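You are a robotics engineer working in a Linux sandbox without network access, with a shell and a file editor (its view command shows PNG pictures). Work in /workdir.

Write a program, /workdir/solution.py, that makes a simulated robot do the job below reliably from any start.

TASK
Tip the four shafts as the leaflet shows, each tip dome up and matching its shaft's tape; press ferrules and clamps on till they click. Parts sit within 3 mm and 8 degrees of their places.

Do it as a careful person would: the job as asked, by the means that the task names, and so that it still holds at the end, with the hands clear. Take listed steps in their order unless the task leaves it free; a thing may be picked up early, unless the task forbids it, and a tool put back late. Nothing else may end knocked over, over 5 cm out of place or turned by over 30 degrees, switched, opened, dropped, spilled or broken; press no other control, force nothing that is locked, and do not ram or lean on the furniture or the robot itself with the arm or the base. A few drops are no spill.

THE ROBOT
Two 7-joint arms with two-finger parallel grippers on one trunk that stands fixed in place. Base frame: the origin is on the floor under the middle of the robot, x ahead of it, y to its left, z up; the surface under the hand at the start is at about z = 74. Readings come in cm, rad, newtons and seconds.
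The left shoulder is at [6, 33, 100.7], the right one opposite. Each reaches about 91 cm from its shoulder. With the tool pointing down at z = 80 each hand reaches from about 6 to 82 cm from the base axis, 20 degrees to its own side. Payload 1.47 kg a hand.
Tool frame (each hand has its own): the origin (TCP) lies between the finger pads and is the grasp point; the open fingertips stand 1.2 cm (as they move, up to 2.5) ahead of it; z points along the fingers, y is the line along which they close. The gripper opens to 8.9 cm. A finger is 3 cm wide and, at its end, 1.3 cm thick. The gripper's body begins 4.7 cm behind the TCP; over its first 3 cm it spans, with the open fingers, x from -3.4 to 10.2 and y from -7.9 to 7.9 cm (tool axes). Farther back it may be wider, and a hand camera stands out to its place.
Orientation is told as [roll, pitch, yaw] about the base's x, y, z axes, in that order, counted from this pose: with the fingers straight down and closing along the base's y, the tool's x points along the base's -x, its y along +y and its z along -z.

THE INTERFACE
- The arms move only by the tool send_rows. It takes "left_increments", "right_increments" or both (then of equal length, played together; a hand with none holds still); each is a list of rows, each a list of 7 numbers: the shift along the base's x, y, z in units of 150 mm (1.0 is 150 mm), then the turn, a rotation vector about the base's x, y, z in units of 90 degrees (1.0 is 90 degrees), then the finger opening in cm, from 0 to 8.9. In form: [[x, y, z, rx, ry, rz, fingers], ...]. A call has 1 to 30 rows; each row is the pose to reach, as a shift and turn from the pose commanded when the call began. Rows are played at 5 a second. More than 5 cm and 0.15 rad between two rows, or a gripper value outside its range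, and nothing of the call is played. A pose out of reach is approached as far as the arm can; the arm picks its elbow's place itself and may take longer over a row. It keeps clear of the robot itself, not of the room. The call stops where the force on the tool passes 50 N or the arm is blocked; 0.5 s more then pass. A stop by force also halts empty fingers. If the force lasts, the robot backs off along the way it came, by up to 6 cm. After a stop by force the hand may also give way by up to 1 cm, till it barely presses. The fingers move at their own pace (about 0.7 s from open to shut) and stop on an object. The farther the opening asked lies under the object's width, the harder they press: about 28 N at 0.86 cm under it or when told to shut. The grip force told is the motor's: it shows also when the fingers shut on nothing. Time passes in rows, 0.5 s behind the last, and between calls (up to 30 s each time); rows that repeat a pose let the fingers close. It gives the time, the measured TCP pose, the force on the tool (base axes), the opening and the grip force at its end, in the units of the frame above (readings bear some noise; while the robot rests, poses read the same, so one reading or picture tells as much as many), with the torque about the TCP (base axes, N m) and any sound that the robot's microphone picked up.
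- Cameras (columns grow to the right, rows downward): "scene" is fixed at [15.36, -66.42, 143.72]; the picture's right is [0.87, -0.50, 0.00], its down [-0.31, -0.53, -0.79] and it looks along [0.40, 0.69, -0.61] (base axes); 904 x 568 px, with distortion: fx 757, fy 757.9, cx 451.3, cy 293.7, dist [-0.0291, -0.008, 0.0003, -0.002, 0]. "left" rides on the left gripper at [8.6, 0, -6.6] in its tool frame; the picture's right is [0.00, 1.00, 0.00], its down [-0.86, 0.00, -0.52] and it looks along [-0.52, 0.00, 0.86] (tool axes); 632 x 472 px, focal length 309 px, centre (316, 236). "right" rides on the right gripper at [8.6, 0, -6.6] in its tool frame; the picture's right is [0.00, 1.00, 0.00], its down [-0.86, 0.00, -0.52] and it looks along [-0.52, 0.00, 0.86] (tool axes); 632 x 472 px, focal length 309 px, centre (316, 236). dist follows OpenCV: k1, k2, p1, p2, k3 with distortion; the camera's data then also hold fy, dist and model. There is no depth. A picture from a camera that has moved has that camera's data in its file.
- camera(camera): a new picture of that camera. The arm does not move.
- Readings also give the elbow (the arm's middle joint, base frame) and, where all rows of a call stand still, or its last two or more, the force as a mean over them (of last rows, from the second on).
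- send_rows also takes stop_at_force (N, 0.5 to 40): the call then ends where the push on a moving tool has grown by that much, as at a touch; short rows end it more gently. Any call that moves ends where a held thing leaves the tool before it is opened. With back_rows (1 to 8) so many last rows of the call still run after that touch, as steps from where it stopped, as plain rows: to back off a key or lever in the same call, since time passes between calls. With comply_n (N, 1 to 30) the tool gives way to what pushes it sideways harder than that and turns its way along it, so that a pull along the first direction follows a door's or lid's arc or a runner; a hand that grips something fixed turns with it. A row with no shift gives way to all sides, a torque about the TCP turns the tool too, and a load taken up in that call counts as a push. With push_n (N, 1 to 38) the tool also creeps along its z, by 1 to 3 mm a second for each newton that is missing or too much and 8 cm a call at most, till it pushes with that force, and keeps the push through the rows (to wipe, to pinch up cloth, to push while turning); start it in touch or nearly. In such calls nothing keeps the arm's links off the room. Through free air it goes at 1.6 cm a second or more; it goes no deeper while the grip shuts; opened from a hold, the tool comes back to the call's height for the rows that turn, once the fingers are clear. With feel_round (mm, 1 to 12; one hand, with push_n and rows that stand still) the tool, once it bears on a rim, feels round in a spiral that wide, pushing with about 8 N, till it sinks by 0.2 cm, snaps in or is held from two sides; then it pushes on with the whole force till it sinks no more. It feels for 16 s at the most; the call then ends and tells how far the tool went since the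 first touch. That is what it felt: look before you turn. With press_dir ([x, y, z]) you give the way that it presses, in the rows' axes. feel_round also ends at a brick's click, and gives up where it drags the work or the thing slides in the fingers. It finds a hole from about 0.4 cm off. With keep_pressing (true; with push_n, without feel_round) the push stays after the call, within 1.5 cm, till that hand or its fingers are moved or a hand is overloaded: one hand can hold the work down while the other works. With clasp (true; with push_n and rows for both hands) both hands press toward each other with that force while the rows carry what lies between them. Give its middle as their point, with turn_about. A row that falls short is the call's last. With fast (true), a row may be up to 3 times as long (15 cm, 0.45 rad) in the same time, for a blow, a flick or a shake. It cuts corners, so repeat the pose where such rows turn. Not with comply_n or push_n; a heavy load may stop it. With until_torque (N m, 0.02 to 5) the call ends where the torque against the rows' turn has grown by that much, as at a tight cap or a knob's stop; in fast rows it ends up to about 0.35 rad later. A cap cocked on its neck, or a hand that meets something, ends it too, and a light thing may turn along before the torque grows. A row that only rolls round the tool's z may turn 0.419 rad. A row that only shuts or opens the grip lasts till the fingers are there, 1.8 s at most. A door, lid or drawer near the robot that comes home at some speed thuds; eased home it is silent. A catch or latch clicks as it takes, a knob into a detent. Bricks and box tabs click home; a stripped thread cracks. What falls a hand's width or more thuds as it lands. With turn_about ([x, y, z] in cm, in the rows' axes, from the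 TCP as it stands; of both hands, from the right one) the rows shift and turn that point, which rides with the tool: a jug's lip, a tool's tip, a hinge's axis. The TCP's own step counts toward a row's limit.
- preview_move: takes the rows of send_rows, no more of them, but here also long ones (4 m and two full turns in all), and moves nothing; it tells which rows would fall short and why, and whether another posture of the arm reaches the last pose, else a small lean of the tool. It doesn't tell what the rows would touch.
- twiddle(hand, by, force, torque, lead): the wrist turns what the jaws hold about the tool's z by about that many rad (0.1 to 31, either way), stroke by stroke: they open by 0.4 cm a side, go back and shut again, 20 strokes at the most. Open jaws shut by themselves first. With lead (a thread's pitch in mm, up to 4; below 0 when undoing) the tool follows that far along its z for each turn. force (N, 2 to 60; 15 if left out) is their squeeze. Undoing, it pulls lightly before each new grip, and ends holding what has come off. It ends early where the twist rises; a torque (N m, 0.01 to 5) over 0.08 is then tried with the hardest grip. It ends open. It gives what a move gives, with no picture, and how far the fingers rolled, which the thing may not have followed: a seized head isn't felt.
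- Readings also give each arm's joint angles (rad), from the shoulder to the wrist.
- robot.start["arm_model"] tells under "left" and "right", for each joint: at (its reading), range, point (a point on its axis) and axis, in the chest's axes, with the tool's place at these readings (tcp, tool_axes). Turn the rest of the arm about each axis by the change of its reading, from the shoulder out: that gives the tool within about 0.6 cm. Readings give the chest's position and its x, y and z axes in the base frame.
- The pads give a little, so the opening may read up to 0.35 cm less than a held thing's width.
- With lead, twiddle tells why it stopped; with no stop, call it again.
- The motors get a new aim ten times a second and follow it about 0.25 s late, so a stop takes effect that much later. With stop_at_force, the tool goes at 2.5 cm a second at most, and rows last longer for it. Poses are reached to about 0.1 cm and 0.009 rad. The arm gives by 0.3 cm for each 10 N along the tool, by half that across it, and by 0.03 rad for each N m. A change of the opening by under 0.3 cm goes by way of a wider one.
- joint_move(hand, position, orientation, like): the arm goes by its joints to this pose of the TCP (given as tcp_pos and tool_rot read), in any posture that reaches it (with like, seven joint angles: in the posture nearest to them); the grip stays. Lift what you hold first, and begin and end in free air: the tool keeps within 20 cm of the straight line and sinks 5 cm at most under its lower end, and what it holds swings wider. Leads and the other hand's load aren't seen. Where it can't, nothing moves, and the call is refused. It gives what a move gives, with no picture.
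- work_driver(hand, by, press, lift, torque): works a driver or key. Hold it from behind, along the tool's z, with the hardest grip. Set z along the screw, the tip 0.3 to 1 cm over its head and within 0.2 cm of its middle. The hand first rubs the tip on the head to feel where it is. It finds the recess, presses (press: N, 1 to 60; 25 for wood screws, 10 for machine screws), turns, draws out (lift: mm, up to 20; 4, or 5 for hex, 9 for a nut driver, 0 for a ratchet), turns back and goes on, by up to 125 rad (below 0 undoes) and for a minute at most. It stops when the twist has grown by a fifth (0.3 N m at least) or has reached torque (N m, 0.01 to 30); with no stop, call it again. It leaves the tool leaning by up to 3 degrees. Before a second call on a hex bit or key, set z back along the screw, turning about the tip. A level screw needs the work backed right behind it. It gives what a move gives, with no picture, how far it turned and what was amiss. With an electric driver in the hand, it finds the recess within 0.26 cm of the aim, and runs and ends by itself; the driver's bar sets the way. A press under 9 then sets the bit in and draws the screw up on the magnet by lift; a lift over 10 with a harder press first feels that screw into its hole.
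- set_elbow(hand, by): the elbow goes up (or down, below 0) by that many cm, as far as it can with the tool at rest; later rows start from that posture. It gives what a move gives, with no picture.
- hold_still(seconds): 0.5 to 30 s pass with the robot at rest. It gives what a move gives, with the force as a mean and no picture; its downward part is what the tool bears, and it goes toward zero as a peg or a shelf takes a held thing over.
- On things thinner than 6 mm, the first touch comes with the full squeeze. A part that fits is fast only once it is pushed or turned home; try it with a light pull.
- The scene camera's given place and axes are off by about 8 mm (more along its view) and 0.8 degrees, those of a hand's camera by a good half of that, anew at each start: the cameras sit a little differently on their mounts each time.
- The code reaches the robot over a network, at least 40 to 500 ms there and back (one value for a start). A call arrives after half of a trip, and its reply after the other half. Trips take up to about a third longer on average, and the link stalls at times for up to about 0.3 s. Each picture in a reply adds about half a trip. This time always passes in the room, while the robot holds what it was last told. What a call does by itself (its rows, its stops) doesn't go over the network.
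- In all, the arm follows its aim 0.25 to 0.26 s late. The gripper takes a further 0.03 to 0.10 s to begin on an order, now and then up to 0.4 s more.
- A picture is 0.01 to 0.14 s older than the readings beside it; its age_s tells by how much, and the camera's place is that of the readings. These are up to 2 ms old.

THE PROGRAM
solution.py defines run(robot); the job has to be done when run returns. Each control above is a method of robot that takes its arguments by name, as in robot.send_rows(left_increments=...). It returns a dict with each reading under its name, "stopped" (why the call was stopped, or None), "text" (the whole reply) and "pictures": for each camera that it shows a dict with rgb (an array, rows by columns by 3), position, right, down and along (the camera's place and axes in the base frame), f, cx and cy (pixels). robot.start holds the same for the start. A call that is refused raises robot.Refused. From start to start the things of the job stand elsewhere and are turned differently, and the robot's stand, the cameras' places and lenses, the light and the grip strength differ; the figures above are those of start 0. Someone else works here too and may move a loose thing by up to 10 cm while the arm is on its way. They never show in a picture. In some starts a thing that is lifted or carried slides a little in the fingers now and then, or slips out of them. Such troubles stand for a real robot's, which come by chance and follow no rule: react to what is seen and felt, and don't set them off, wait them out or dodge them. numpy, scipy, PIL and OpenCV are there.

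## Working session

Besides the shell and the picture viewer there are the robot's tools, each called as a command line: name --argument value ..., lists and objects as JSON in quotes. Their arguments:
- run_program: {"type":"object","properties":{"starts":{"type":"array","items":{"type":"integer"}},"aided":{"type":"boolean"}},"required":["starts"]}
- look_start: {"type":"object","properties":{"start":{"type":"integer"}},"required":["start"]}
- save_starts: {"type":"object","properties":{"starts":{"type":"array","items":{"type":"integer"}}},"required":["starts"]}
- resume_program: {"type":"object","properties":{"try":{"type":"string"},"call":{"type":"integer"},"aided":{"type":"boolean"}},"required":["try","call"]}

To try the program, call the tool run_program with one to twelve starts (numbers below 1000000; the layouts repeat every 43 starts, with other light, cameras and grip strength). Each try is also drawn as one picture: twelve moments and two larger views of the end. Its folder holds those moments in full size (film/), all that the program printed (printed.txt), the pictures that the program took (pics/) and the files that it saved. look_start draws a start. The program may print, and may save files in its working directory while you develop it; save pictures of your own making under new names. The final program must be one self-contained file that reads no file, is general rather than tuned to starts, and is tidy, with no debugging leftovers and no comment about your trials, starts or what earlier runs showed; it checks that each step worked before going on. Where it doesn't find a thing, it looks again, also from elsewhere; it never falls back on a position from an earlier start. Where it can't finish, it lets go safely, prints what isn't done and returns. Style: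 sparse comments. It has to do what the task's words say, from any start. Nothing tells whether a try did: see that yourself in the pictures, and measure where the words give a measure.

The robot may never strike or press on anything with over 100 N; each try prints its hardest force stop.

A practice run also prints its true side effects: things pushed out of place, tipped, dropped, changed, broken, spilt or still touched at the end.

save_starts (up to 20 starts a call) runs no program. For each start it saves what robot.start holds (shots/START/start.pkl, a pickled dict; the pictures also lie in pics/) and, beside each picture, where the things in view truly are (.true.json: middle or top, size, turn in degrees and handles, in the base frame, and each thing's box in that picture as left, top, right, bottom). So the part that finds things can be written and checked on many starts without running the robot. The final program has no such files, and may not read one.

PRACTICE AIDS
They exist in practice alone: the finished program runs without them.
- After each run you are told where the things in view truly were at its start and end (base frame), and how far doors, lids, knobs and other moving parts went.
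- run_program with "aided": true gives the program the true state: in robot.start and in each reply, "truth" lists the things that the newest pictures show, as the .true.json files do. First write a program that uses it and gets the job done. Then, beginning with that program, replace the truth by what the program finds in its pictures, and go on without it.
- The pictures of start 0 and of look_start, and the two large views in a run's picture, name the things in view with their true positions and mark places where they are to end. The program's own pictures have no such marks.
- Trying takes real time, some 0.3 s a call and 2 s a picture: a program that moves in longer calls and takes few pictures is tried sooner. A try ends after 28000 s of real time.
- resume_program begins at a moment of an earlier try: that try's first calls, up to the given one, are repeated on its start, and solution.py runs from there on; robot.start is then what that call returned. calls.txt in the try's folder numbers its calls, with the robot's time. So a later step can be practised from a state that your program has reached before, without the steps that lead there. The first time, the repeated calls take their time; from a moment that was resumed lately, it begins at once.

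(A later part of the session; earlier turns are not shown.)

```bash
cd /workdir; python3 dev/report.py 023
```

```text
# 023_start1 pics 138 {'stock': 2, 'ready': 2, 'untwist': 1, 'preview': 1, 'plan move': 1, 'make room': 0, 'slide': 0} ['black', 'green', 'brown', 'blue'] 
   {'blue': ([44.3, 20.5, 82.1], 0), 'brown': ([44.3, 13.5, 82.1], 0), 'green': ([44.3, 6.5, 82.1], 0), 'black': ([44.3, -0.5, 82.1], 0)}
   domes ['1.38/0', '1.39/0', '1.23/0', '1.4/0']
   clamps ['f1.6', 'e3.5', 'f1.6', 'e3.47', 'f0.18', 'p0.9', 'f1.49', 'f0.14', 'p0.27', 'f0.94', 'p2.26', 'e3.45'] intruder 0.0
   All four shafts are tipped and clamped.
# 023_start11 pics 130 {'stock': 1, 'ready': 1, 'untwist': 1, 'preview': 0, 'plan move': 2, 'make room': 0, 'slide': 0} ['black', 'green', 'brown', 'blue'] 
   {'blue': ([44.3, 10.4, 82.1], 0), 'brown': ([44.3, 3.5, 82.1], 0), 'green': ([44.3, -3.5, 82.1], 0), 'black': ([44.3, -10.5, 82.1], 0)}
   domes ['0.98/0', '1.12/0', '1.02/0', '1.28/0']
   clamps ['f0.43', 'p1.69', 'e3.67', 'f0.27', 'p2.38', 'e3.53', 'f0.4', 'p2.38', 'e3.39', 'f1.6', 'e3.5'] intruder 0.0
   All four shafts are tipped and clamped.
# 023_start18 pics 137 {'stock': 1, 'ready': 1, 'untwist': 4, 'preview': 0, 'plan move': 1, 'make room': 0, 'slide': 0} ['black', 'green', 'brown', 'blue'] 
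   {'blue': ([44.3, 10.5, 82.1], 0), 'brown': ([44.3, 3.5, 82.1], 0), 'green': ([44.3, -3.5, 82.1], 0), 'black': ([44.3, -10.5, 82.1], 0)}
   domes ['0.32/0', '0.69/0', '0.88/0', '0.65/0', '1.32/0']
   clamps ['f1.6', 'e3.71', 'f0.45', 'p2.39', 'e3.69', 'f0.39', 'p2.49', 'e3.58', 'f-0.01', 'p0.22', 'f0.15', 'p0.41', 'f1.02', 'p3.03', 'e3.55'] intruder 0.0
   All four shafts are tipped and clamped.
# 023_start23 pics 216 {'stock': 6, 'ready': 1, 'untwist': 3, 'preview': 0, 'plan move': 3, 'make room': 0, 'slide': 1} ['black', 'green', 'brown', 'blue'] 
   {'blue': ([49.3, 10.5, 82.1], 0), 'brown': ([49.3, 3.5, 82.1], 0), 'green': ([49.3, -3.6, 82.1], 0), 'black': ([49.3, -10.5, 82.1], 0)}
    1 2 598.0 TROUBLE the part is not where it was
    1 2 650.0 TROUBLE the part is not where it was
    1 2 744.6 TROUBLE the part is not where it was
    1 2 845.1 TROUBLE the part is not where it was
   domes ['1.42/0', '1.63/0', '1.02/0', '-0.38/180', '-1.3/180', '1.27/0']
   clamps ['f0.2', 'p1.45', 'e3.67', 'f0.43', 'p2.43', 'e3.51', 'f0.29', 'p2.27', 'e3.6', 'f0.26', 'p1.75', 'e3.53'] intruder 0.0
   All four shafts are tipped and clamped.
# 023_start28 pics 148 {'stock': 1, 'ready': 1, 'untwist': 2, 'preview': 0, 'plan move': 5, 'make room': 1, 'slide': 0} ['black', 'green', 'brown', 'blue'] 
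   {'blue': ([44.3, 10.5, 82.1], 0), 'brown': ([44.3, 3.5, 82.1], 0), 'green': ([44.4, -3.5, 82.1], 0), 'black': ([44.3, -10.5, 82.1], 0)}
   domes ['0.62/0', '1.31/0', '0.74/0', '1.66/0']
   clamps ['f1.6', 'e3.62', 'f1.08', 'p2.95', 'e3.49', 'f1.6', 'e3.45', 'f1.6', 'e3.55'] intruder 0.0
   All four shafts are tipped and clamped.
# 023_start5 pics 140 {'stock': 1, 'ready': 1, 'untwist': 3, 'preview': 0, 'plan move': 4, 'make room': 0, 'slide': 0} ['black', 'green', 'brown', 'blue'] 
   {'blue': ([44.3, 10.5, 82.1], 0), 'brown': ([44.3, 3.5, 82.1], 0), 'green': ([44.3, -3.5, 82.1], 0), 'black': ([44.3, -10.5, 82.1], 0)}
   domes ['1.03/0', '1.3/0', '0.62/0', '1.47/0']
   clamps ['f0.32', 'p2.26', 'e3.44', 'f1.02', 'p2.94', 'e3.62', 'f1.6', 'e3.43', 'f1.6', 'e3.66'] intruder 0.0
   All four shafts are tipped and clamped.
```

```bash
cd /workdir; ls; wc -l src/*; ls runs | tail -20; cat dev/show.sh; cat dev/build.sh
```

```text
dev
pics
runs
shots
solution.py
src
start0
   96 src/a_core.py
  295 src/b_hand.py
   61 src/c_shapes.py
   71 src/d_space.py
  160 src/e_station.py
  211 src/f_parts.py
  263 src/g_bench.py
  201 src/h_grasp.py
  151 src/i_handle.py
  376 src/j_job.py
 1885 total
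016_start13
017_start13
017_start14
017_start17
017_start28
018_start17
019_start15
019_start19
019_start2
019_start7
020_start3
021_start2
022_start2
022_start7
023_start1
023_start11
023_start18
023_start23
023_start28
023_start5
#!/bin/bash
# show.sh RUN FROM TO: the log between two picture numbers
grep -v '^   [a-z]' /workdir/runs/$1/log.txt | sed 's/[a-z]* hand would fall short//; s/(1 is at the shoulder)//; s/; another posture of the arm reaches the last pose/ AP/' | awk "/pic $2\\]/{f=1} /pic $3\\]/{f=0} f" | sed 's/^ *\(\[pic [0-9]*\] \[[^]]*\]\).*/\1/' | cut -c1-${4:-170}
#!/bin/bash
# build.sh [dev files]: joins src/*.py (and the dev files) into solution.py; without any, the DEV lines are dropped
cd /workdir; python3 - "$@" <<'P'
import glob,sys
s='\n\n\n'.join(open(f).read().strip('\n') for f in sorted(glob.glob('src/*.py'))+sys.argv[1:])+'\n'
if len(sys.argv)==1: s=''.join(l for l in s.splitlines(True) if '# DEV' not in l)
compile(s,'solution.py','exec'); open('solution.py','w').write(s); print(s.count('\n'),'lines')
P
python3 -m pyflakes solution.py 2>/dev/null
```

```bash
cd /workdir; cat src/a_core* src/b_hand*
```

```text
"""Tips four cue shafts: ferrules first, then the tips by tape colour, then the clamps."""
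import contextlib
import functools
import heapq
import itertools

import cv2
import numpy as np
from scipy.spatial.transform import Rotation

# Lengths are in cm and angles in degrees. A hand's pose is (x, y, z, yaw, tilt): its fingers
# close along a level line, and a positive tilt lowers its camera.
UP = np.array([0.0, 0.0, 1.0])
TOOL_DOWN = np.diag([-1.0, 1.0, -1.0])
OPEN = 8.9
CAMERA_AT = np.array([8.6, 0.0, -6.6])
CAMERA_PITCH = 31.1
# Straight stretches of an open finger's outline as its camera sees it, in tool axes.
FINGER_OUTLINE = np.array([
    [[-1.45, 4.44, -1.70], [-1.45, 4.44, 0.60]],
    [[-1.00, 4.44, 1.13], [1.00, 4.44, 1.13]],
    [[1.47, 4.72, 1.11], [1.47, 5.00, 1.11]],
    [[1.52, 5.14, 0.70], [1.52, 5.14, -0.20]],
    [[1.02, 5.605, -0.30], [1.02, 5.605, -2.30]]])
# Joint angles with the elbow out in front, from which the whole work place is in easy reach.
EASY_POSTURE = [-0.6, 0.7, 1.3, 1.9, -0.5, 1.3, -0.6]
rng = np.random.default_rng(0)


class Trouble(Exception):
    """A step did not go as planned."""


class OutOfReach(Trouble):
    """The hand in use cannot get where it is needed."""


def unit(v):
    return v / (np.linalg.norm(v, axis=-1, keepdims=True) + 1e-12)


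def turn(yaw):
    c, s = np.cos(np.radians(yaw)), np.sin(np.radians(yaw))
    return np.array([[c, -s, 0], [s, c, 0], [0, 0, 1]])


def tool_axes(yaw, tilt):
    c, s = np.cos(np.radians(tilt)), np.sin(np.radians(tilt))
    return turn(yaw) @ np.array([[c, 0, -s], [0, 1, 0], [s, 0, c]]) @ TOOL_DOWN


def heading(v):
    return np.degrees(np.arctan2(v[1], v[0]))


def finger_reach(width):
    """How far the fingertips stand ahead of the TCP."""
    return np.sqrt(30.25 - (width / 2 - 0.9) ** 2) - 3.0


def maximise(score, start, spread, rounds=16, size=120):
    """Cross-entropy search; score takes an array with one candidate in each row."""
    mean, spread = np.array(start, float), np.array(spread, float)
    cover = np.eye(len(mean))
    for _ in range(rounds):
        steps = rng.standard_normal((size, len(mean))) @ np.linalg.cholesky(cover).T
        steps[0] = 0
        best = steps[np.argsort(-score(mean + steps * spread))[:size // 7]]
        cover = 0.4 * cover + 0.6 * best.T @ best / len(best) + 1e-8 * np.eye(len(mean))
        mean = mean + best.mean(0) * spread
    return mean, float(score(mean[None])[0])


def sample(image, pixels):
    """Bilinear lookup at (column, row) positions; zero outside the picture."""
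    flat = np.clip(pixels, -9, 9999).astype(np.float32).reshape(-1, 2)
    padded = np.zeros((-(-len(flat) // 1024) * 1024, 2), np.float32)
    padded[:len(flat)] = flat
    found = cv2.remap(image, padded.reshape(-1, 1024, 2), None, cv2.INTER_LINEAR)
    return found.reshape(len(padded), -1)[:len(flat)].reshape(pixels.shape[:-1] + image.shape[2:])


def blur(image, sigma):
    return cv2.GaussianBlur(image, (0, 0), sigma)


def cheapest(options, surcharge, limit=np.inf):
    """Yields (cost, option) pairs, cheapest first; each option's surcharge is only worked out when needed."""
    heap = [(cost, k, False, option) for k, (cost, option) in enumerate(options)]
    heapq.heapify(heap)
    while heap and heap[0][0] < limit:
        cost, k, final, option = heapq.heappop(heap)
        if final:
            yield cost, option
        else:
            heapq.heappush(heap, (cost + surcharge(option), k, True, option))
def ramp(x, zero, one):
    return np.clip((x - zero) / (one - zero), 0, 1)


# By log(red / green), log(green / blue) and log(red), once the board's wood has this colour:
BOARD_COLOUR = np.array([0.73, 0.66, 0.52])
COLOURS = {
    "ferrule": lambda a, b, red: ramp(b - 0.6 * a, 0.14, 0.06) * ramp(a, 0.4, 0.25) * ramp(red, -1.6, -0.25) ** 2,
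    "clamp": lambda a, b, red: ramp(a, 0.24, 0.32) * ramp(b, 0.18, 0.28) * ramp(red + 1.6 * a, -0.05, 0.15),
    "blue": lambda a, b, red: ramp(a, -0.05, -0.3) * ramp(b, -0.05, -0.25),
    "green": lambda a, b, red: ramp(a, -0.05, -0.3) * ramp(b, 0.15, 0.35),
    "black": lambda a, b, red: ramp(red, -1.0, -1.35) * ramp(np.hypot(a, b), 0.45, 0.2),
    "brown": lambda a, b, red: ramp(a, 0.27, 0.35) * ramp(a, 0.7, 0.55) * ramp(b, 0.22, 0.34) * ramp(red + 1.6 * a, 0.25, 0.05)}
TIP_COLOURS = ("blue", "brown", "green", "black")


class View:
    """A hand camera's picture, with the corrected place of the camera."""

    def __init__(self, picture, hand):
        given = Rotation.from_matrix(np.array([picture[k] for k in ("right", "down", "along")]).T).as_matrix()
        self.axes = given @ Rotation.from_rotvec(hand.mount[3:]).as_matrix()
        self.eye = picture["position"] + given @ hand.mount[:3]
        self.tool = given @ camera_in_tool().T
        self.tcp = picture["position"] - self.tool @ CAMERA_AT
        self.focal = picture["f"]
        self.centre = np.array([picture["cx"], picture["cy"]]) - 0.5
        self.rgb = (picture["rgb"] * hand.gains / 255).astype(np.float32)
        self.likenesses = {}
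        smooth = blur(self.rgb, 0.8)
        self.slope = [cv2.Sobel(smooth, -1, *order) / 8 for order in ((1, 0), (0, 1))]
        self.clear = np.ones(self.rgb.shape[:2], np.float32)
        width = picture["opening"]
        for side, (thick, start, end) in itertools.product((1, -1), ((0.8, 0, 1.5), (1.3, 1, 5.5), (2.6, 4, 6))):
            corners = np.array(list(itertools.product(
                (-1.55, 1.55), side * (width / 2 + np.array([0, thick])), finger_reach(width) - np.array([start, end]))))
            outline = cv2.convexHull(self.project(self.tcp + corners @ self.tool.T).astype(np.float32))
            cv2.fillConvexPoly(self.clear, np.round(outline).astype(np.int32), 0)
        self.clear = cv2.erode(self.clear, np.ones((3, 3)))
        self.depth = np.full(self.clear.shape, 999, np.float32)

    def hide_behind(self, boxes):
        """From now on, what lies behind these boxes counts as unseen."""
        rows, columns = self.clear.shape
        pixels = np.dstack(np.meshgrid(np.arange(columns), np.arange(rows)))
        rays = np.dstack([(pixels - self.centre) / self.focal, np.ones((rows, columns))]).astype(np.float32) @ self.axes.T.astype(np.float32)
        self.depth[:] = 999
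        for box in boxes:
            self.depth = np.minimum(self.depth, box.hit(self.eye, rays))
        self.depth = cv2.erode(self.depth, np.ones((3, 3)))

    def project(self, points):
        d = (points - self.eye) @ self.axes
        return self.focal * d[..., :2] / np.maximum(d[..., 2:], 0.1) + self.centre

    def sees(self, points, slip=0.0):
        pixels = self.project(points) + slip
        return sample(self.clear, pixels) * (sample(self.depth, pixels) > (points - self.eye) @ self.axes[:, 2] - 0.7)

    def colour(self, points):
        return sample(self.rgb, self.project(points))

    def features(self):
        """Rays in the camera's axes toward distinctive spots, and their descriptions."""
        grey = (255 * np.clip(self.rgb.mean(2), 0, 1)).astype(np.uint8)
        spots, descriptions = cv2.SIFT_create(1500, contrastThreshold=0.015).detectAndCompute(grey, self.clear.astype(np.uint8))
        pixels = np.array([spot.pt for spot in spots]).reshape(-1, 2) - 0.25
        return unit(np.column_stack([(pixels - self.centre) / self.focal, np.ones(len(pixels))])), descriptions

    def likeness(self, kind):
        """How much each pixel looks like a part of this kind, from 0 to 1."""
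        if kind not in self.likenesses:
            red, green, blue = np.log(blur(self.rgb, 0.6) + 0.04).transpose(2, 0, 1)
            self.likenesses[kind] = COLOURS[kind](red - green, green - blue, red).astype(np.float32)
        return self.likenesses[kind]

    def match(self, contour, kind=None, slip=0.0):
        """For each candidate contour: how well the picture bears it out, and how much of it shows."""
        points, steps, outward = contour
        pixels = self.project(points)
        along = (self.project(points + 0.01 * steps) - pixels) * 100
        length = np.sqrt((along ** 2).sum(-1))
        across = along[..., ::-1] * [1, -1] / (length[..., None] + 1e-9)
        pixels = pixels + slip
        weight = length * self.sees(points, slip)
        slope = sample(self.slope[0], pixels) * across[..., :1] + sample(self.slope[1], pixels) * across[..., 1:]
        slope = np.sqrt((slope ** 2).sum(-1))
        value = np.sqrt(slope / (slope + 0.25))
        if kind:
            image, out = self.likeness(kind), across * outward[..., None]
            value += 0.15 * sum(sample(image, pixels - gap * out) - sample(image, pixels + gap * out) for gap in (1.3, 3.5))
        return (value * weight).sum(-1), weight.sum(-1)


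def camera_in_tool():
    c, s = np.cos(np.radians(CAMERA_PITCH)), np.sin(np.radians(CAMERA_PITCH))
    return np.array([[0, 1, 0], [-c, 0, -s], [-s, 0, c]]).T


def align(views, mount_play=(1e-4, 1e-6)):
    """Corrects the views' places so that the features they share agree.

    Returns the features' positions and the correction that is common to all views."""
    found = [view.features() for view in views]
    pairs, rays = [], []
    for i, j in itertools.combinations(range(len(views)), 2):
        if min(len(found[i][0]), len(found[j][0])) > 8 and np.linalg.norm(views[i].eye - views[j].eye) > 3:
            matches = [m for m, rival in cv2.BFMatcher().knnMatch(found[i][1], found[j][1], k=2) if m.distance < 0.75 * rival.distance]
            pairs += [(i, j)] * len(matches)
            rays += [(found[i][0][m.queryIdx], found[j][0][m.trainIdx]) for m in matches]
    if len(pairs) < 20:
        return np.zeros((0, 3)), np.zeros(6)
    pairs, rays, rows = np.array(pairs), np.array(rays), np.arange(len(pairs))
    given_eyes, given_axes = np.array([view.eye for view in views]), np.array([view.axes for view in views])
    prior = np.vstack([np.tile(np.repeat([0.05, 0.0012], 3), (len(views), 1)), np.repeat(mount_play, 3)]).ravel()
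    change = np.zeros((len(views) + 1, 6))
    for tolerance in np.geomspace(2 + 12 * mount_play[0], 0.25, 14) / views[0].focal:
        eyes = given_eyes + np.einsum("nij,nj->ni", given_axes, change[:-1, :3] + change[-1, :3])
        axes = given_axes @ Rotation.from_rotvec(change[:-1, 3:] + change[-1, 3:]).as_matrix()
        first, second = np.einsum("nkij,nkj->kni", axes[pairs], rays)
        base, normal = eyes[pairs[:, 1]] - eyes[pairs[:, 0]], np.cross(first, second)
        ranges = [(np.cross(base, ray) * normal).sum(1) / ((normal ** 2).sum(1) + 1e-9) for ray in (second, first)]
        points = eyes[pairs[:, 0]] + ranges[0][:, None] * first
        levers = np.cross(first, np.cross(second, base)), np.cross(second, np.cross(base, first))
        scale = tolerance * np.sqrt((levers[0] ** 2 + levers[1] ** 2).sum(1))
        miss = (base * normal).sum(1) / scale
        weight = (np.minimum(*ranges) > 6) * (np.maximum(*ranges) < 70) / (1 + (miss / 2) ** 2) ** 2
        slopes = np.zeros((len(pairs),) + change.shape)
        for k, sign in enumerate((-1, 1)):
            slopes[rows, pairs[:, k]] = np.einsum("nij,nki->nkj", axes[pairs[:, k]], np.stack([sign * normal, levers[k]], 1)).reshape(-1, 6)
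        slopes[:, -1] = slopes.sum(1)
        slopes = slopes.reshape(len(pairs), -1) / scale[:, None]
        change -= np.linalg.solve((slopes.T * weight) @ slopes + np.diag(prior ** -2),
                                  slopes.T @ (weight * miss) + change.ravel() / prior ** 2).reshape(-1, 6)
    for view, eye, turned in zip(views, eyes, axes):
        view.eye, view.axes = eye, turned
    return points[weight > 0.5], change[-1]


def fit_mount(hand, pictures):
    """Finds the camera's turn on its mount from the scene, and its shift from the outline of the open fingers."""
    brightest = dict(pictures[0], rgb=np.max([picture["rgb"] for picture in pictures], 0))
    outline = np.concatenate([FINGER_OUTLINE, FINGER_OUTLINE * [1, -1, 1]])
    steps = np.repeat(outline[:, 1] - outline[:, 0], 12, 0) / 12
    points = np.repeat(outline[:, 0], 12, 0) + steps * np.tile(np.arange(12) + 0.5, len(outline))[:, None]

    def score(shifts):
        moved = view.tcp + (points - shifts[:, None] @ camera_in_tool().T) @ view.tool.T
        return agreement([view], lambda _: (moved, steps @ view.tool.T, None))

    for play in (0.5, 0.03):
        hand.mount = hand.mount + align([View(picture, hand) for picture in pictures], (play, 0.01))[1]
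        view = View(brightest, hand)
        view.clear[:] = 1
        fits = [maximise(score, np.zeros(3), play * np.array([0.3, 0.4, 0.8]), size=300) for _ in range(3)]
        hand.mount[:3] += max(fits, key=lambda fit: fit[1])[0]


def between(start, path, step, angle):
    """Poses along a path, at most step and angle apart."""
    poses = []
    for pose in np.array(path, float):
        change = pose - start
        count = max(1, int(np.ceil(max(np.linalg.norm(change[:3]) / step, np.linalg.norm(change[3:]) / angle))))
        poses += [start + change * (k + 1) / count for k in range(count)]
        start = pose
    return poses


class Hand:
    def __init__(self, robot, side):
        self.robot, self.side = robot, side
        self.left = 1 if side == "left" else -1
        self.mount, self.gains, self.ready = np.zeros(6), np.ones(3), False
        self.width, self.grasp, self.held_width, self.snapped = OPEN, None, 0.0, False
        self.reading, self.offsets = robot.start, []
        self.pose, self.axes = np.zeros(5), np.eye(3)
        self.sync()

    def read(self, name):
        return np.array(self.reading[f"{self.side}_{name}"])

    @property
    def opening(self):
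        return float(self.read("width"))

    @property
    def twisted(self):
        """Whether the arm has drifted into a posture in which its joints soon meet their ends."""
        swivel, lean, _, _, _, wrist, _ = self.read("joint angles")
        return wrist < 0 or swivel > 1.5 or (lean < 0 and swivel < -0.5)

    def untwist(self):
        """Goes by the joints from high above the table to the easy posture, if the arm finds a way."""
        with contextlib.suppress(self.robot.Refused):
            self.reading = self.heed(self.robot.joint_move(
                hand=self.side, position=[40, 10 * self.left, 106], orientation=[0, 0, self.left * np.pi / 2], like=EASY_POSTURE))
            self.pose[3], self.axes = 90 * self.left, np.eye(3)
            self.sync()

    def sync(self):
        """Takes the measured pose for the commanded one."""
        self.pose[:3], self.offsets = self.read("tcp_pos"), []
        axes = Rotation.from_euler("xyz", self.read("tool_rot")).as_matrix() @ TOOL_DOWN
        if np.abs(axes - self.axes).max() > 0.02:
            self.axes = axes
            self.pose[3] += (heading(axes[:, 1]) - self.pose[3] + 90) % 360 - 180
            self.pose[4] = np.degrees(np.arctan2(-axes[2, 0], -axes[2, 2]))

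    def trim(self):
        """Corrects the commanded position by the latest readings taken in free air."""
        if self.offsets:
            mean = np.mean(self.offsets[-8:], 0)
            self.pose[:3] += mean
            self.offsets = [offset - mean for offset in self.offsets[-8:]]

    def unwound(self, yaw):
        """The equal yaw that lies within the wrist's travel."""
        return self.left * ((self.left * yaw + 75) % 360 - 75)

    def rows(self, poses):
        turns = Rotation.from_matrix([tool_axes(*pose[3:]) @ self.axes.T for pose in poses]).as_rotvec() / (np.pi / 2)
        for k in range(1, len(turns)):
            turns[k] = min(turns[k], turns[k] - 4 * unit(turns[k]), key=lambda way: np.linalg.norm(way - turns[k - 1]))
        return {self.side + "_increments": [
            [*map(float, (pose[:3] - self.pose[:3]) / 15), *map(float, rot), float(self.width)] for pose, rot in zip(poses, turns)]}

    def heed(self, reply):
        self.snapped |= any(line.startswith("heard") and "snap" in line for line in reply["text"].splitlines())
        return reply

    def can_follow(self, path):
        try:
            text = self.heed(self.robot.preview_move(**self.rows(between(self.pose, path, 60, 60))))["text"]
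        except self.robot.Refused:
            return False
        if "short" in text: note("  preview", path[-1], text[:200])  # DEV
        return "short" not in text

    def follow(self, path, step=4.0, hold=1, **options):
        """Plays the path; returns why it was stopped, or None."""
        poses = between(self.pose, path, step, 7) + [np.array(path[-1], float)] * hold
        for first in range(0, len(poses), 24):
            some = poses[first:first + 24]
            self.reading = self.heed(self.robot.send_rows(**self.rows(some), **options))
            if self.reading["stopped"] or "heard" in self.reading["text"] or "push_n" in options: note("  rows", options, self.reading["t"], self.read("tcp_pos"), self.read("force"), brief(self.reading["text"]))  # DEV
            self.pose, self.axes = some[-1].copy(), tool_axes(*some[-1][3:])
            stopped = self.reading["stopped"] or ("out of reach" in self.reading["text"] and "out of reach")
            if stopped or "push_n" in options:
                self.sync()
            elif np.linalg.norm(self.read("force")) < 2.5:
                self.offsets.append(self.read("tcp_pos") - self.pose[:3])
            if stopped:
                return stopped
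        return None

    def move(self, path, **options):
        if stopped := self.follow(path, **options):
            raise Trouble(f"a move was stopped: {stopped}")

    def shift(self, by, **options):
        self.move([self.pose + [*by, 0, 0]], **options)

    def lower(self, by, step=0.15, force=4):
        """Goes down until something is touched, and says whether it was."""
        start = self.pose.copy()
        stopped = self.follow([start - [0, 0, by, 0, 0]], step=step, hold=0, stop_at_force=force)
        if stopped and "as much as was asked" not in stopped:
            raise Trouble(f"a move was stopped: {stopped}")
        self.pose[:2], push = start[:2], self.read("force")[2]
        if push > force:
            self.shift(0.03 * (push - 1) * UP)
        return bool(stopped) or push > force

    def press(self, force, rows=3, **options):
        """Pushes along the fingers; returns how high the TCP then is."""
        self.follow([self.pose], hold=rows, push_n=force, **options)
        return self.pose[2]

    def grip(self, width):
        self.width = min(width, OPEN)
        self.follow([self.pose], hold=1)
        return self.opening

    def picture(self):
        reply = self.heed(self.robot.camera(camera=self.side))
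        keep(self, reply)  # DEV
        return dict(reply["pictures"][self.side], opening=self.opening)

    def look(self):
        return View(self.picture(), self)


def camera_pose(eye, yaw, tilt):
    return np.array([*(eye - tool_axes(yaw, tilt) @ CAMERA_AT), yaw, tilt])
```

```bash
cd /workdir; cat src/c_shapes* src/d_space* src/e_station*
```

```text
class Shape:
    """A round body. Rims are (radius, height, facing), walls (radius, from, to); a rim that faces
    neither way is only a line round the body."""

    def __init__(self, radius, half, rims=None, walls=None):
        self.radius, self.half = radius, half
        self.rims = rims or [(radius, half, 1), (radius, -half, -1)]
        self.walls = walls or [(radius, -half, half)]

    def contour(self, eye, centres, axes):
        """Points on the edges seen from eye, steps along them, and which side is outside (0: neither)."""
        height = ((eye - centres) * axes).sum(1, keepdims=True)
        level = eye - centres - height * axes
        toward = unit(level)[:, None]
        beside = np.cross(axes[:, None], toward)
        centres, axes, pieces = centres[:, None], axes[:, None], []
        share = np.linspace(-1, 1, 21)[1::2]

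        def graze(radius):
            return np.arccos(np.minimum(1, radius / (np.linalg.norm(level, axis=1, keepdims=True) + 1e-9)))

        def spoke(angle):
            return np.cos(angle)[..., None] * toward + np.sin(angle)[..., None] * beside

        for radius, at, facing in self.rims:
            near, open_to_eye = graze(radius), facing * (height - at) > 0
            arcs = [(near * share, near, -facing * ~open_to_eye)]
            if facing:
                arcs.append((np.pi + (np.pi - near) * share, (np.pi - near) * open_to_eye, facing * open_to_eye))
            for angle, span, outline in arcs:
                pieces.append((centres + at * axes + radius * spoke(angle), spoke(angle + np.pi / 2) * (0.2 * radius * span[..., None]),
                               -outline * np.ones_like(angle)))
        for (radius, low, high), side in itertools.product(self.walls, (1, -1)):
            at = low + (high - low) * (np.arange(5)[:, None] + 0.5) / 5
            points = centres + at * axes + radius * spoke(side * graze(radius))
            pieces.append((points, axes * np.full((5, 1), (high - low) / 5), np.full(points.shape[:2], -side)))
        return [np.concatenate(column, 1) for column in zip(*pieces)]


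FERRULE = Shape(0.64, 0.935)
TIP = Shape(0.675, 0.34)
DOME = 0.18
CLAMP = Shape(1.03, 2.3, [(1.0, 2.2, 1), (1.03, 1.29, 0), (1.03, -1.47, 0), (1.03, -2.32, -1)], [(1.03, 1.29, 2.12), (1.03, -2.32, -1.47)])
SHAFT = Shape(0.64, 0, [(0.39, 7.1, 1), (0.64, 5.7, 0), (0.64, 4.2, 0), (0.64, 3.0, 0)], [(0.39, 6.2, 7.1), (0.64, 3.0, 5.7)])
FERRULED_SHAFT = Shape(0.64, 0, [(0.64, 7.75, 1), (0.64, 5.7, 0), (0.64, 4.2, 0), (0.64, 3.0, 0)], [(0.64, 3.0, 7.7)])
TIPPED_SHAFT = Shape(0.64, 0, [(0.64, 5.7, 0), (0.64, 4.2, 0), (0.64, 3.0, 0)], [(0.64, 3.0, 7.2)])
SHAFT_FOOT = Shape(0.64, 0, [(0.64, 4.2, 0), (0.64, 3.0, 0)], [(0.64, 3.0, 4.8)])


def shape_of(kind):
    return {"ferrule": FERRULE, "clamp": CLAMP}.get(kind, TIP)


def agreement(views, contour_for, kind=None):
    sums = np.sum([view.match(contour_for(view), kind) for view in views], 0)
    return sums[0] / (sums[1] + 20)


def shape_score(views, shape, centres, axes=UP, kind=None):
    axes = unit(axes) + 0 * centres
    return agreement(views, lambda view: shape.contour(view.eye, centres, axes), kind)
class Solid:
    """A box, or a cylinder along its own z."""

    def __init__(self, centre, half, axes=np.eye(3), rounded=False):
        self.centre, self.half, self.axes, self.rounded = np.array(centre, float), np.array(half, float), axes, rounded
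        self.span = np.abs(axes) @ self.half

    def distance(self, points):
        d = np.abs((points - self.centre) @ self.axes)
        d = np.stack([np.hypot(d[:, 0], d[:, 1]), d[:, 2]], 1) - self.half[1:] if self.rounded else d - self.half
        return np.linalg.norm(np.maximum(d, 0), axis=1) + np.minimum(d.max(1), 0)

    def hit(self, eye, rays):
        """How far along each ray from the eye the solid's box begins; 999 where it is missed."""
        start, rays = ((eye - self.centre) @ self.axes).astype(np.float32), rays @ self.axes.astype(np.float32) + 1e-9
        near, far = 0, 999
        for k in range(3):
            ends = [(side * float(self.half[k]) - start[k]) / rays[..., k] for side in (-1, 1)]
            near, far = np.maximum(near, np.minimum(*ends)), np.minimum(far, np.maximum(*ends))
        return np.where(near < far, near, 999).astype(np.float32)


def clearance(points, solids, cap=1.0):
    """The least distance from the points to any solid, up to cap."""
    least, low, high = cap, points.min(0), points.max(0)
    for solid in solids:
        reach = solid.span + max(least, 0)
        if (solid.centre - reach < high).all() and (solid.centre + reach > low).all():
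            near = points[points[:, 2] < solid.centre[2] + reach[2]]
            near = near[(np.abs(near - solid.centre) < reach).all(1)]
            if len(near):
                least = min(least, solid.distance(near).min())
    return least


def box_skin(x, y, z, spacing):
    lines = [np.linspace(low, high, int(np.ceil((high - low) / spacing)) + 1) for low, high in (x, y, z)]
    skin = np.ones([len(line) for line in lines], bool)
    skin[1:-1, 1:-1, 1:-1] = False
    return np.stack(np.meshgrid(*lines, indexing="ij"), -1)[skin]


FINGER_SKIN = np.vstack([box_skin((-1.5, 1.5), (0, 1.3), (-4, 0), 0.4), box_skin((-1.5, 1.5), (0, 2.8), (-6.5, -4), 0.8)])
BODY_SKIN = np.vstack([
    box_skin((-1.5, 1.5), (-7.9, 7.9), (-8, -4.4), 1.0), box_skin((-3.5, 3.5), (-5.3, 5.3), (-8, -4.7), 1.0),
    box_skin((-5.6, 4.5), (-5.3, 5.3), (-19, -7.7), 1.5), box_skin((6.8, 10.4), (-2, 2), (-9.5, -4.7), 1.0),
    box_skin((4.5, 9), (-1, 1), (-15, -9), 1.5), box_skin((-8, 8), (-8, 8), (-31, -19), 3.0)])
REACH = 69.0


def finger_points(pose, opening):
    finger = FINGER_SKIN + [0, opening / 2, finger_reach(opening)]
    return pose[:3] + np.vstack([finger, finger * [1, -1, 1]]) @ tool_axes(*pose[3:]).T


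def body_points(pose):
    return pose[:3] + BODY_SKIN @ tool_axes(*pose[3:]).T


def wrist_from_shoulder(hand, pose):
    return pose[:3] - 24.7 * tool_axes(*pose[3:])[:, 2] - [6, 33 * hand.left, 100.7]


def strain(hand, pose):
    return np.linalg.norm(wrist_from_shoulder(hand, pose))


def cramp(hand, pose):
    """From 0 to 1: how tightly the arm must fold, with its wrist near the shoulder or the chest."""
    ahead, aside, _ = wrist_from_shoulder(hand, pose)
    return max(ramp(np.hypot(ahead, aside), 32, 22), ramp(ahead, 14, 2))
TABLE = 74.0
SHAFT_OFFSETS = np.array([-10.5, -3.5, 3.5, 10.5])
OWN_WIDTH = 17.3
RACK_HALF = np.array([3.1, 15.0, 1.5])
BOARD_HALF = np.array([7.0, 10.8, 0.5])
RIDGE_AT, RIDGE_HALF = np.array([-5.0, 0.0, 1.35]), np.array([0.6, 10.0, 0.35])
# A shaft's stack counts its ferrule, tip and clamp; these are the heights of its top.
STACK_TOPS = (7.1, 7.75, 8.55, 9.6)
PEGS = [(np.array([u, v, 1.3]), radius) for u, radius in ((-0.2, 0.33), (4.8, 0.6)) for v in (-8.1, -2.7, 2.7, 8.1)]


def spot_rack(views):
    """The middle and yaw of the rack: four dark tapes in a row on a strip of pale wood."""
    cell = 0.2
    xs, ys = np.arange(25, 85, cell), np.arange(-42, 42, cell)
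    ground = np.stack(np.meshgrid(xs, ys, [TABLE + 3.4], indexing="ij"), -1)[:, :, 0]
    seen = np.array([view.sees(ground) for view in views])
    red = np.array([np.log(view.colour(ground)[..., 0] + 0.08) for view in views])
    red = blur(((red * seen).sum(0) / (seen.sum(0) + 1e-3)).astype(np.float32), 1)

    def at(u, v, yaw):
        dx, dy, _ = turn(yaw) @ [u, v, 0] / cell
        return cv2.warpAffine(red, np.float32([[1, 0, -dy], [0, 1, -dx]]), red.shape[::-1], borderMode=cv2.BORDER_REPLICATE)

    best = (0.25, None, None)
    for yaw in np.arange(-30, 31, 1.5):
        wood = np.sort([at(-0.8, v + side, yaw) for v in SHAFT_OFFSETS for side in (-3, -1.8, 1.8, 3)], 0)[2]
        score = wood - np.sort([at(-0.4, v, yaw) for v in SHAFT_OFFSETS], 0)[2:].mean(0)
        i, j = np.unravel_index(score.argmax(), score.shape)
        if score[i, j] > best[0]:
            best = (score[i, j], np.array([xs[i], ys[j], TABLE]), yaw)
    return best[1:]


def rim_of(half, count):
    """Points round the top of a box, and the steps between them."""
    corners = np.array([[-1, -1, 1], [1, -1, 1], [1, 1, 1], [-1, 1, 1]]) * half
    steps = (np.roll(corners, -1, 0) - corners) / count
    return (corners + steps * (np.arange(count) + 0.5)[:, None, None]).reshape(-1, 3), np.tile(steps, (count, 1))


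def placed(points, poses):
    """The points under each of the poses (x, y, z, yaw)."""
    return np.einsum("sij,pj->spi", Rotation.from_euler("z", poses[:, 3:], degrees=True).as_matrix(), points) + poses[:, None, :3]


class Station:
    """The rack with its shafts, the loose board before it and the leaflet behind it."""

    def __init__(self, middle, yaw):
        self.place(np.array([*middle, yaw]))
        self.board = np.array([*self.point(-13.1, 0), yaw])
        self.slid, self.leaflet, self.tapes, self.stacks = np.zeros(3), 8.0, [], [0, 0, 0, 0]

    def place(self, pose):
        self.middle, self.axes, self.table, self.yaw = pose[:3], turn(pose[3]), pose[2], pose[3]
        self.shafts = placed(np.outer(SHAFT_OFFSETS, [0, 1, 0]), pose[None])[0]

    def fit_shafts(self, views):
        def in_row(poses):
            feet = placed(np.outer(SHAFT_OFFSETS, [0, 1, 0]), poses)
            return shape_score(views, SHAFT, feet.reshape(-1, 3)).reshape(-1, 4).mean(1)

        fits = [maximise(in_row, [*self.middle, self.yaw], [0.25, 0.25, 0.15, 0.7], 12) for _ in range(2)]
        pose, self.quality = max(fits, key=lambda fit: fit[1])
        if abs(pose[2] - TABLE) < 0.3:
            pose[2] = TABLE
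        self.place(pose)
        self.board[2] = self.table

    def needs(self, shaft):
        """The parts that a shaft still lacks, in their order."""
        return ["ferrule", self.tapes[shaft], "clamp"][self.stacks[shaft]:]

    def wanted(self):
        return [kind for shaft in range(4) for kind in self.needs(shaft)]

    def top(self, shaft):
        return self.shafts[shaft] + STACK_TOPS[self.stacks[shaft]] * UP

    def is_on(self, shaft, point):
        return np.linalg.norm((point - self.shafts[shaft])[:2]) < 1.8 and point[2] > self.table + 5.8

    def is_abroad(self, points):
        return np.abs(self.local(points)[..., 1]) > OWN_WIDTH

    def point(self, u, v, height=0.0):
        return self.middle + self.axes @ [u, v, height]

    def local(self, points):
        return (points - self.middle) @ self.axes

    def on_board(self, point):
        return self.board[:3] + turn(self.board[3]) @ point

    def fit_board(self, views):
        rim, rim_steps = rim_of(BOARD_HALF, 16)
        ridge, ridge_steps = rim_of(RIDGE_HALF, 8)
        rim = rim + [0, 0, BOARD_HALF[2]]
        points, steps = np.vstack([rim, ridge + RIDGE_AT]), np.vstack([rim_steps, ridge_steps])
        outward = unit(np.cross(rim_steps, UP))
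        greens = [blur(view.rgb[..., 1], 2) for view in views]

        def contrast(poses):
            total = 0
            for (view, green), gap in itertools.product(zip(views, greens), (0.3, 1.0, 2.0)):
                inside, outside = (view.project(placed(rim + side * gap * outward, poses)) for side in (-1, 1))
                seen = sample(view.clear, inside) * sample(view.clear, outside)
                total = total + (seen * (sample(green, inside) - sample(green, outside))).mean(1)
            return total

        def edges(poses):
            contour = placed(points, poses), placed(steps, poses * [0, 0, 0, 1]), None
            return agreement(views, lambda view: contour)

        rough, _ = max((maximise(contrast, self.board, [reach, 2 * reach, 0, 4 * reach], 12) for reach in (0.5, 2)), key=lambda fit: fit[1])
        self.board, _ = maximise(edges, rough, [0.15, 0.15, 0, 0.6], 12)

    def fit_leaflet(self, views):
        """How far behind the shafts the white of the leaflet begins."""
        back = np.arange(7, 12, 0.2)
        ground = np.array([[self.point(u, v) for v in range(-14, 15, 2)] for u in back])
        seen = sum(view.sees(ground) for view in views) + 1e-3
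        white = sum(view.sees(ground) * sample(view.likeness("ferrule"), view.project(ground)) for view in views) / seen
        self.leaflet = back[np.argmax(np.append((white > 0.5).sum(1)[:-1] >= 3, True))] - 0.4

    def read_tapes(self, views):
        fits = np.zeros((4, 4))
        for (k, foot), view in itertools.product(enumerate(self.shafts), views):
            level = (view.eye - foot) * [1, 1, 0]
            tape = foot + 0.64 * unit(level) + np.outer([3.4, 3.6, 3.8], UP)
            if np.linalg.norm(level) > 0.4 * (view.eye - foot)[2]:
                fits[k] += [(view.sees(tape) * sample(view.likeness(colour), view.project(tape))).sum() for colour in TIP_COLOURS]
        order = max(itertools.permutations(range(4)), key=lambda order: fits[range(4), order].sum())
        self.tapes = [TIP_COLOURS[k] for k in order]

    def board_colour(self, views):
        spots = np.array([self.on_board([u, v, 1]) for u in np.arange(-3.5, 6, 0.5) for v in np.arange(-9.5, 10, 0.5)])
        return np.median(np.vstack([view.colour(spots)[view.sees(spots) > 0.99] for view in views]), 0)

    def board_solids(self):
        axes = turn(self.board[3])
        return ([Solid(self.on_board([0, 0, BOARD_HALF[2]]), BOARD_HALF, axes), Solid(self.on_board(RIDGE_AT), RIDGE_HALF, axes)]
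                + [Solid(self.on_board(at), [radius, radius, 0.3], rounded=True) for at, radius in PEGS])

    def shaft_solids(self):
        return [Solid(foot, [1.1 if stack == 3 else 0.7] * 2 + [STACK_TOPS[stack]], rounded=True) for foot, stack in zip(self.shafts, self.stacks)]

    def blinds(self):
        return [Solid(self.point(0, 0, RACK_HALF[2]), RACK_HALF, self.axes)] + self.board_solids()[:2]

    def yards(self, left, right):
        """The neighbours' places on either side, up to these heights."""
        return [Solid(self.point(0, side * (OWN_WIDTH + 30)), [28, 30, height], self.axes) for side, height in ((1, left), (-1, right))]

    def fixed_solids(self):
        leaning = self.axes @ Rotation.from_euler("y", 30, degrees=True).as_matrix()
        return ([Solid(self.point(0, 0, -5), [60, 80, 5], self.axes), Solid(self.point(0, 0, RACK_HALF[2]), RACK_HALF, self.axes),
                 Solid(self.point(self.leaflet, 0) + leaning @ [5, 0, 15.5], [5, 70, 15.5], leaning)]
                + [Solid(self.point(-3.3, v, 1.5), [0.3, 0.6, 0.6], self.axes) for v in (-13.6, 13.6)])
```

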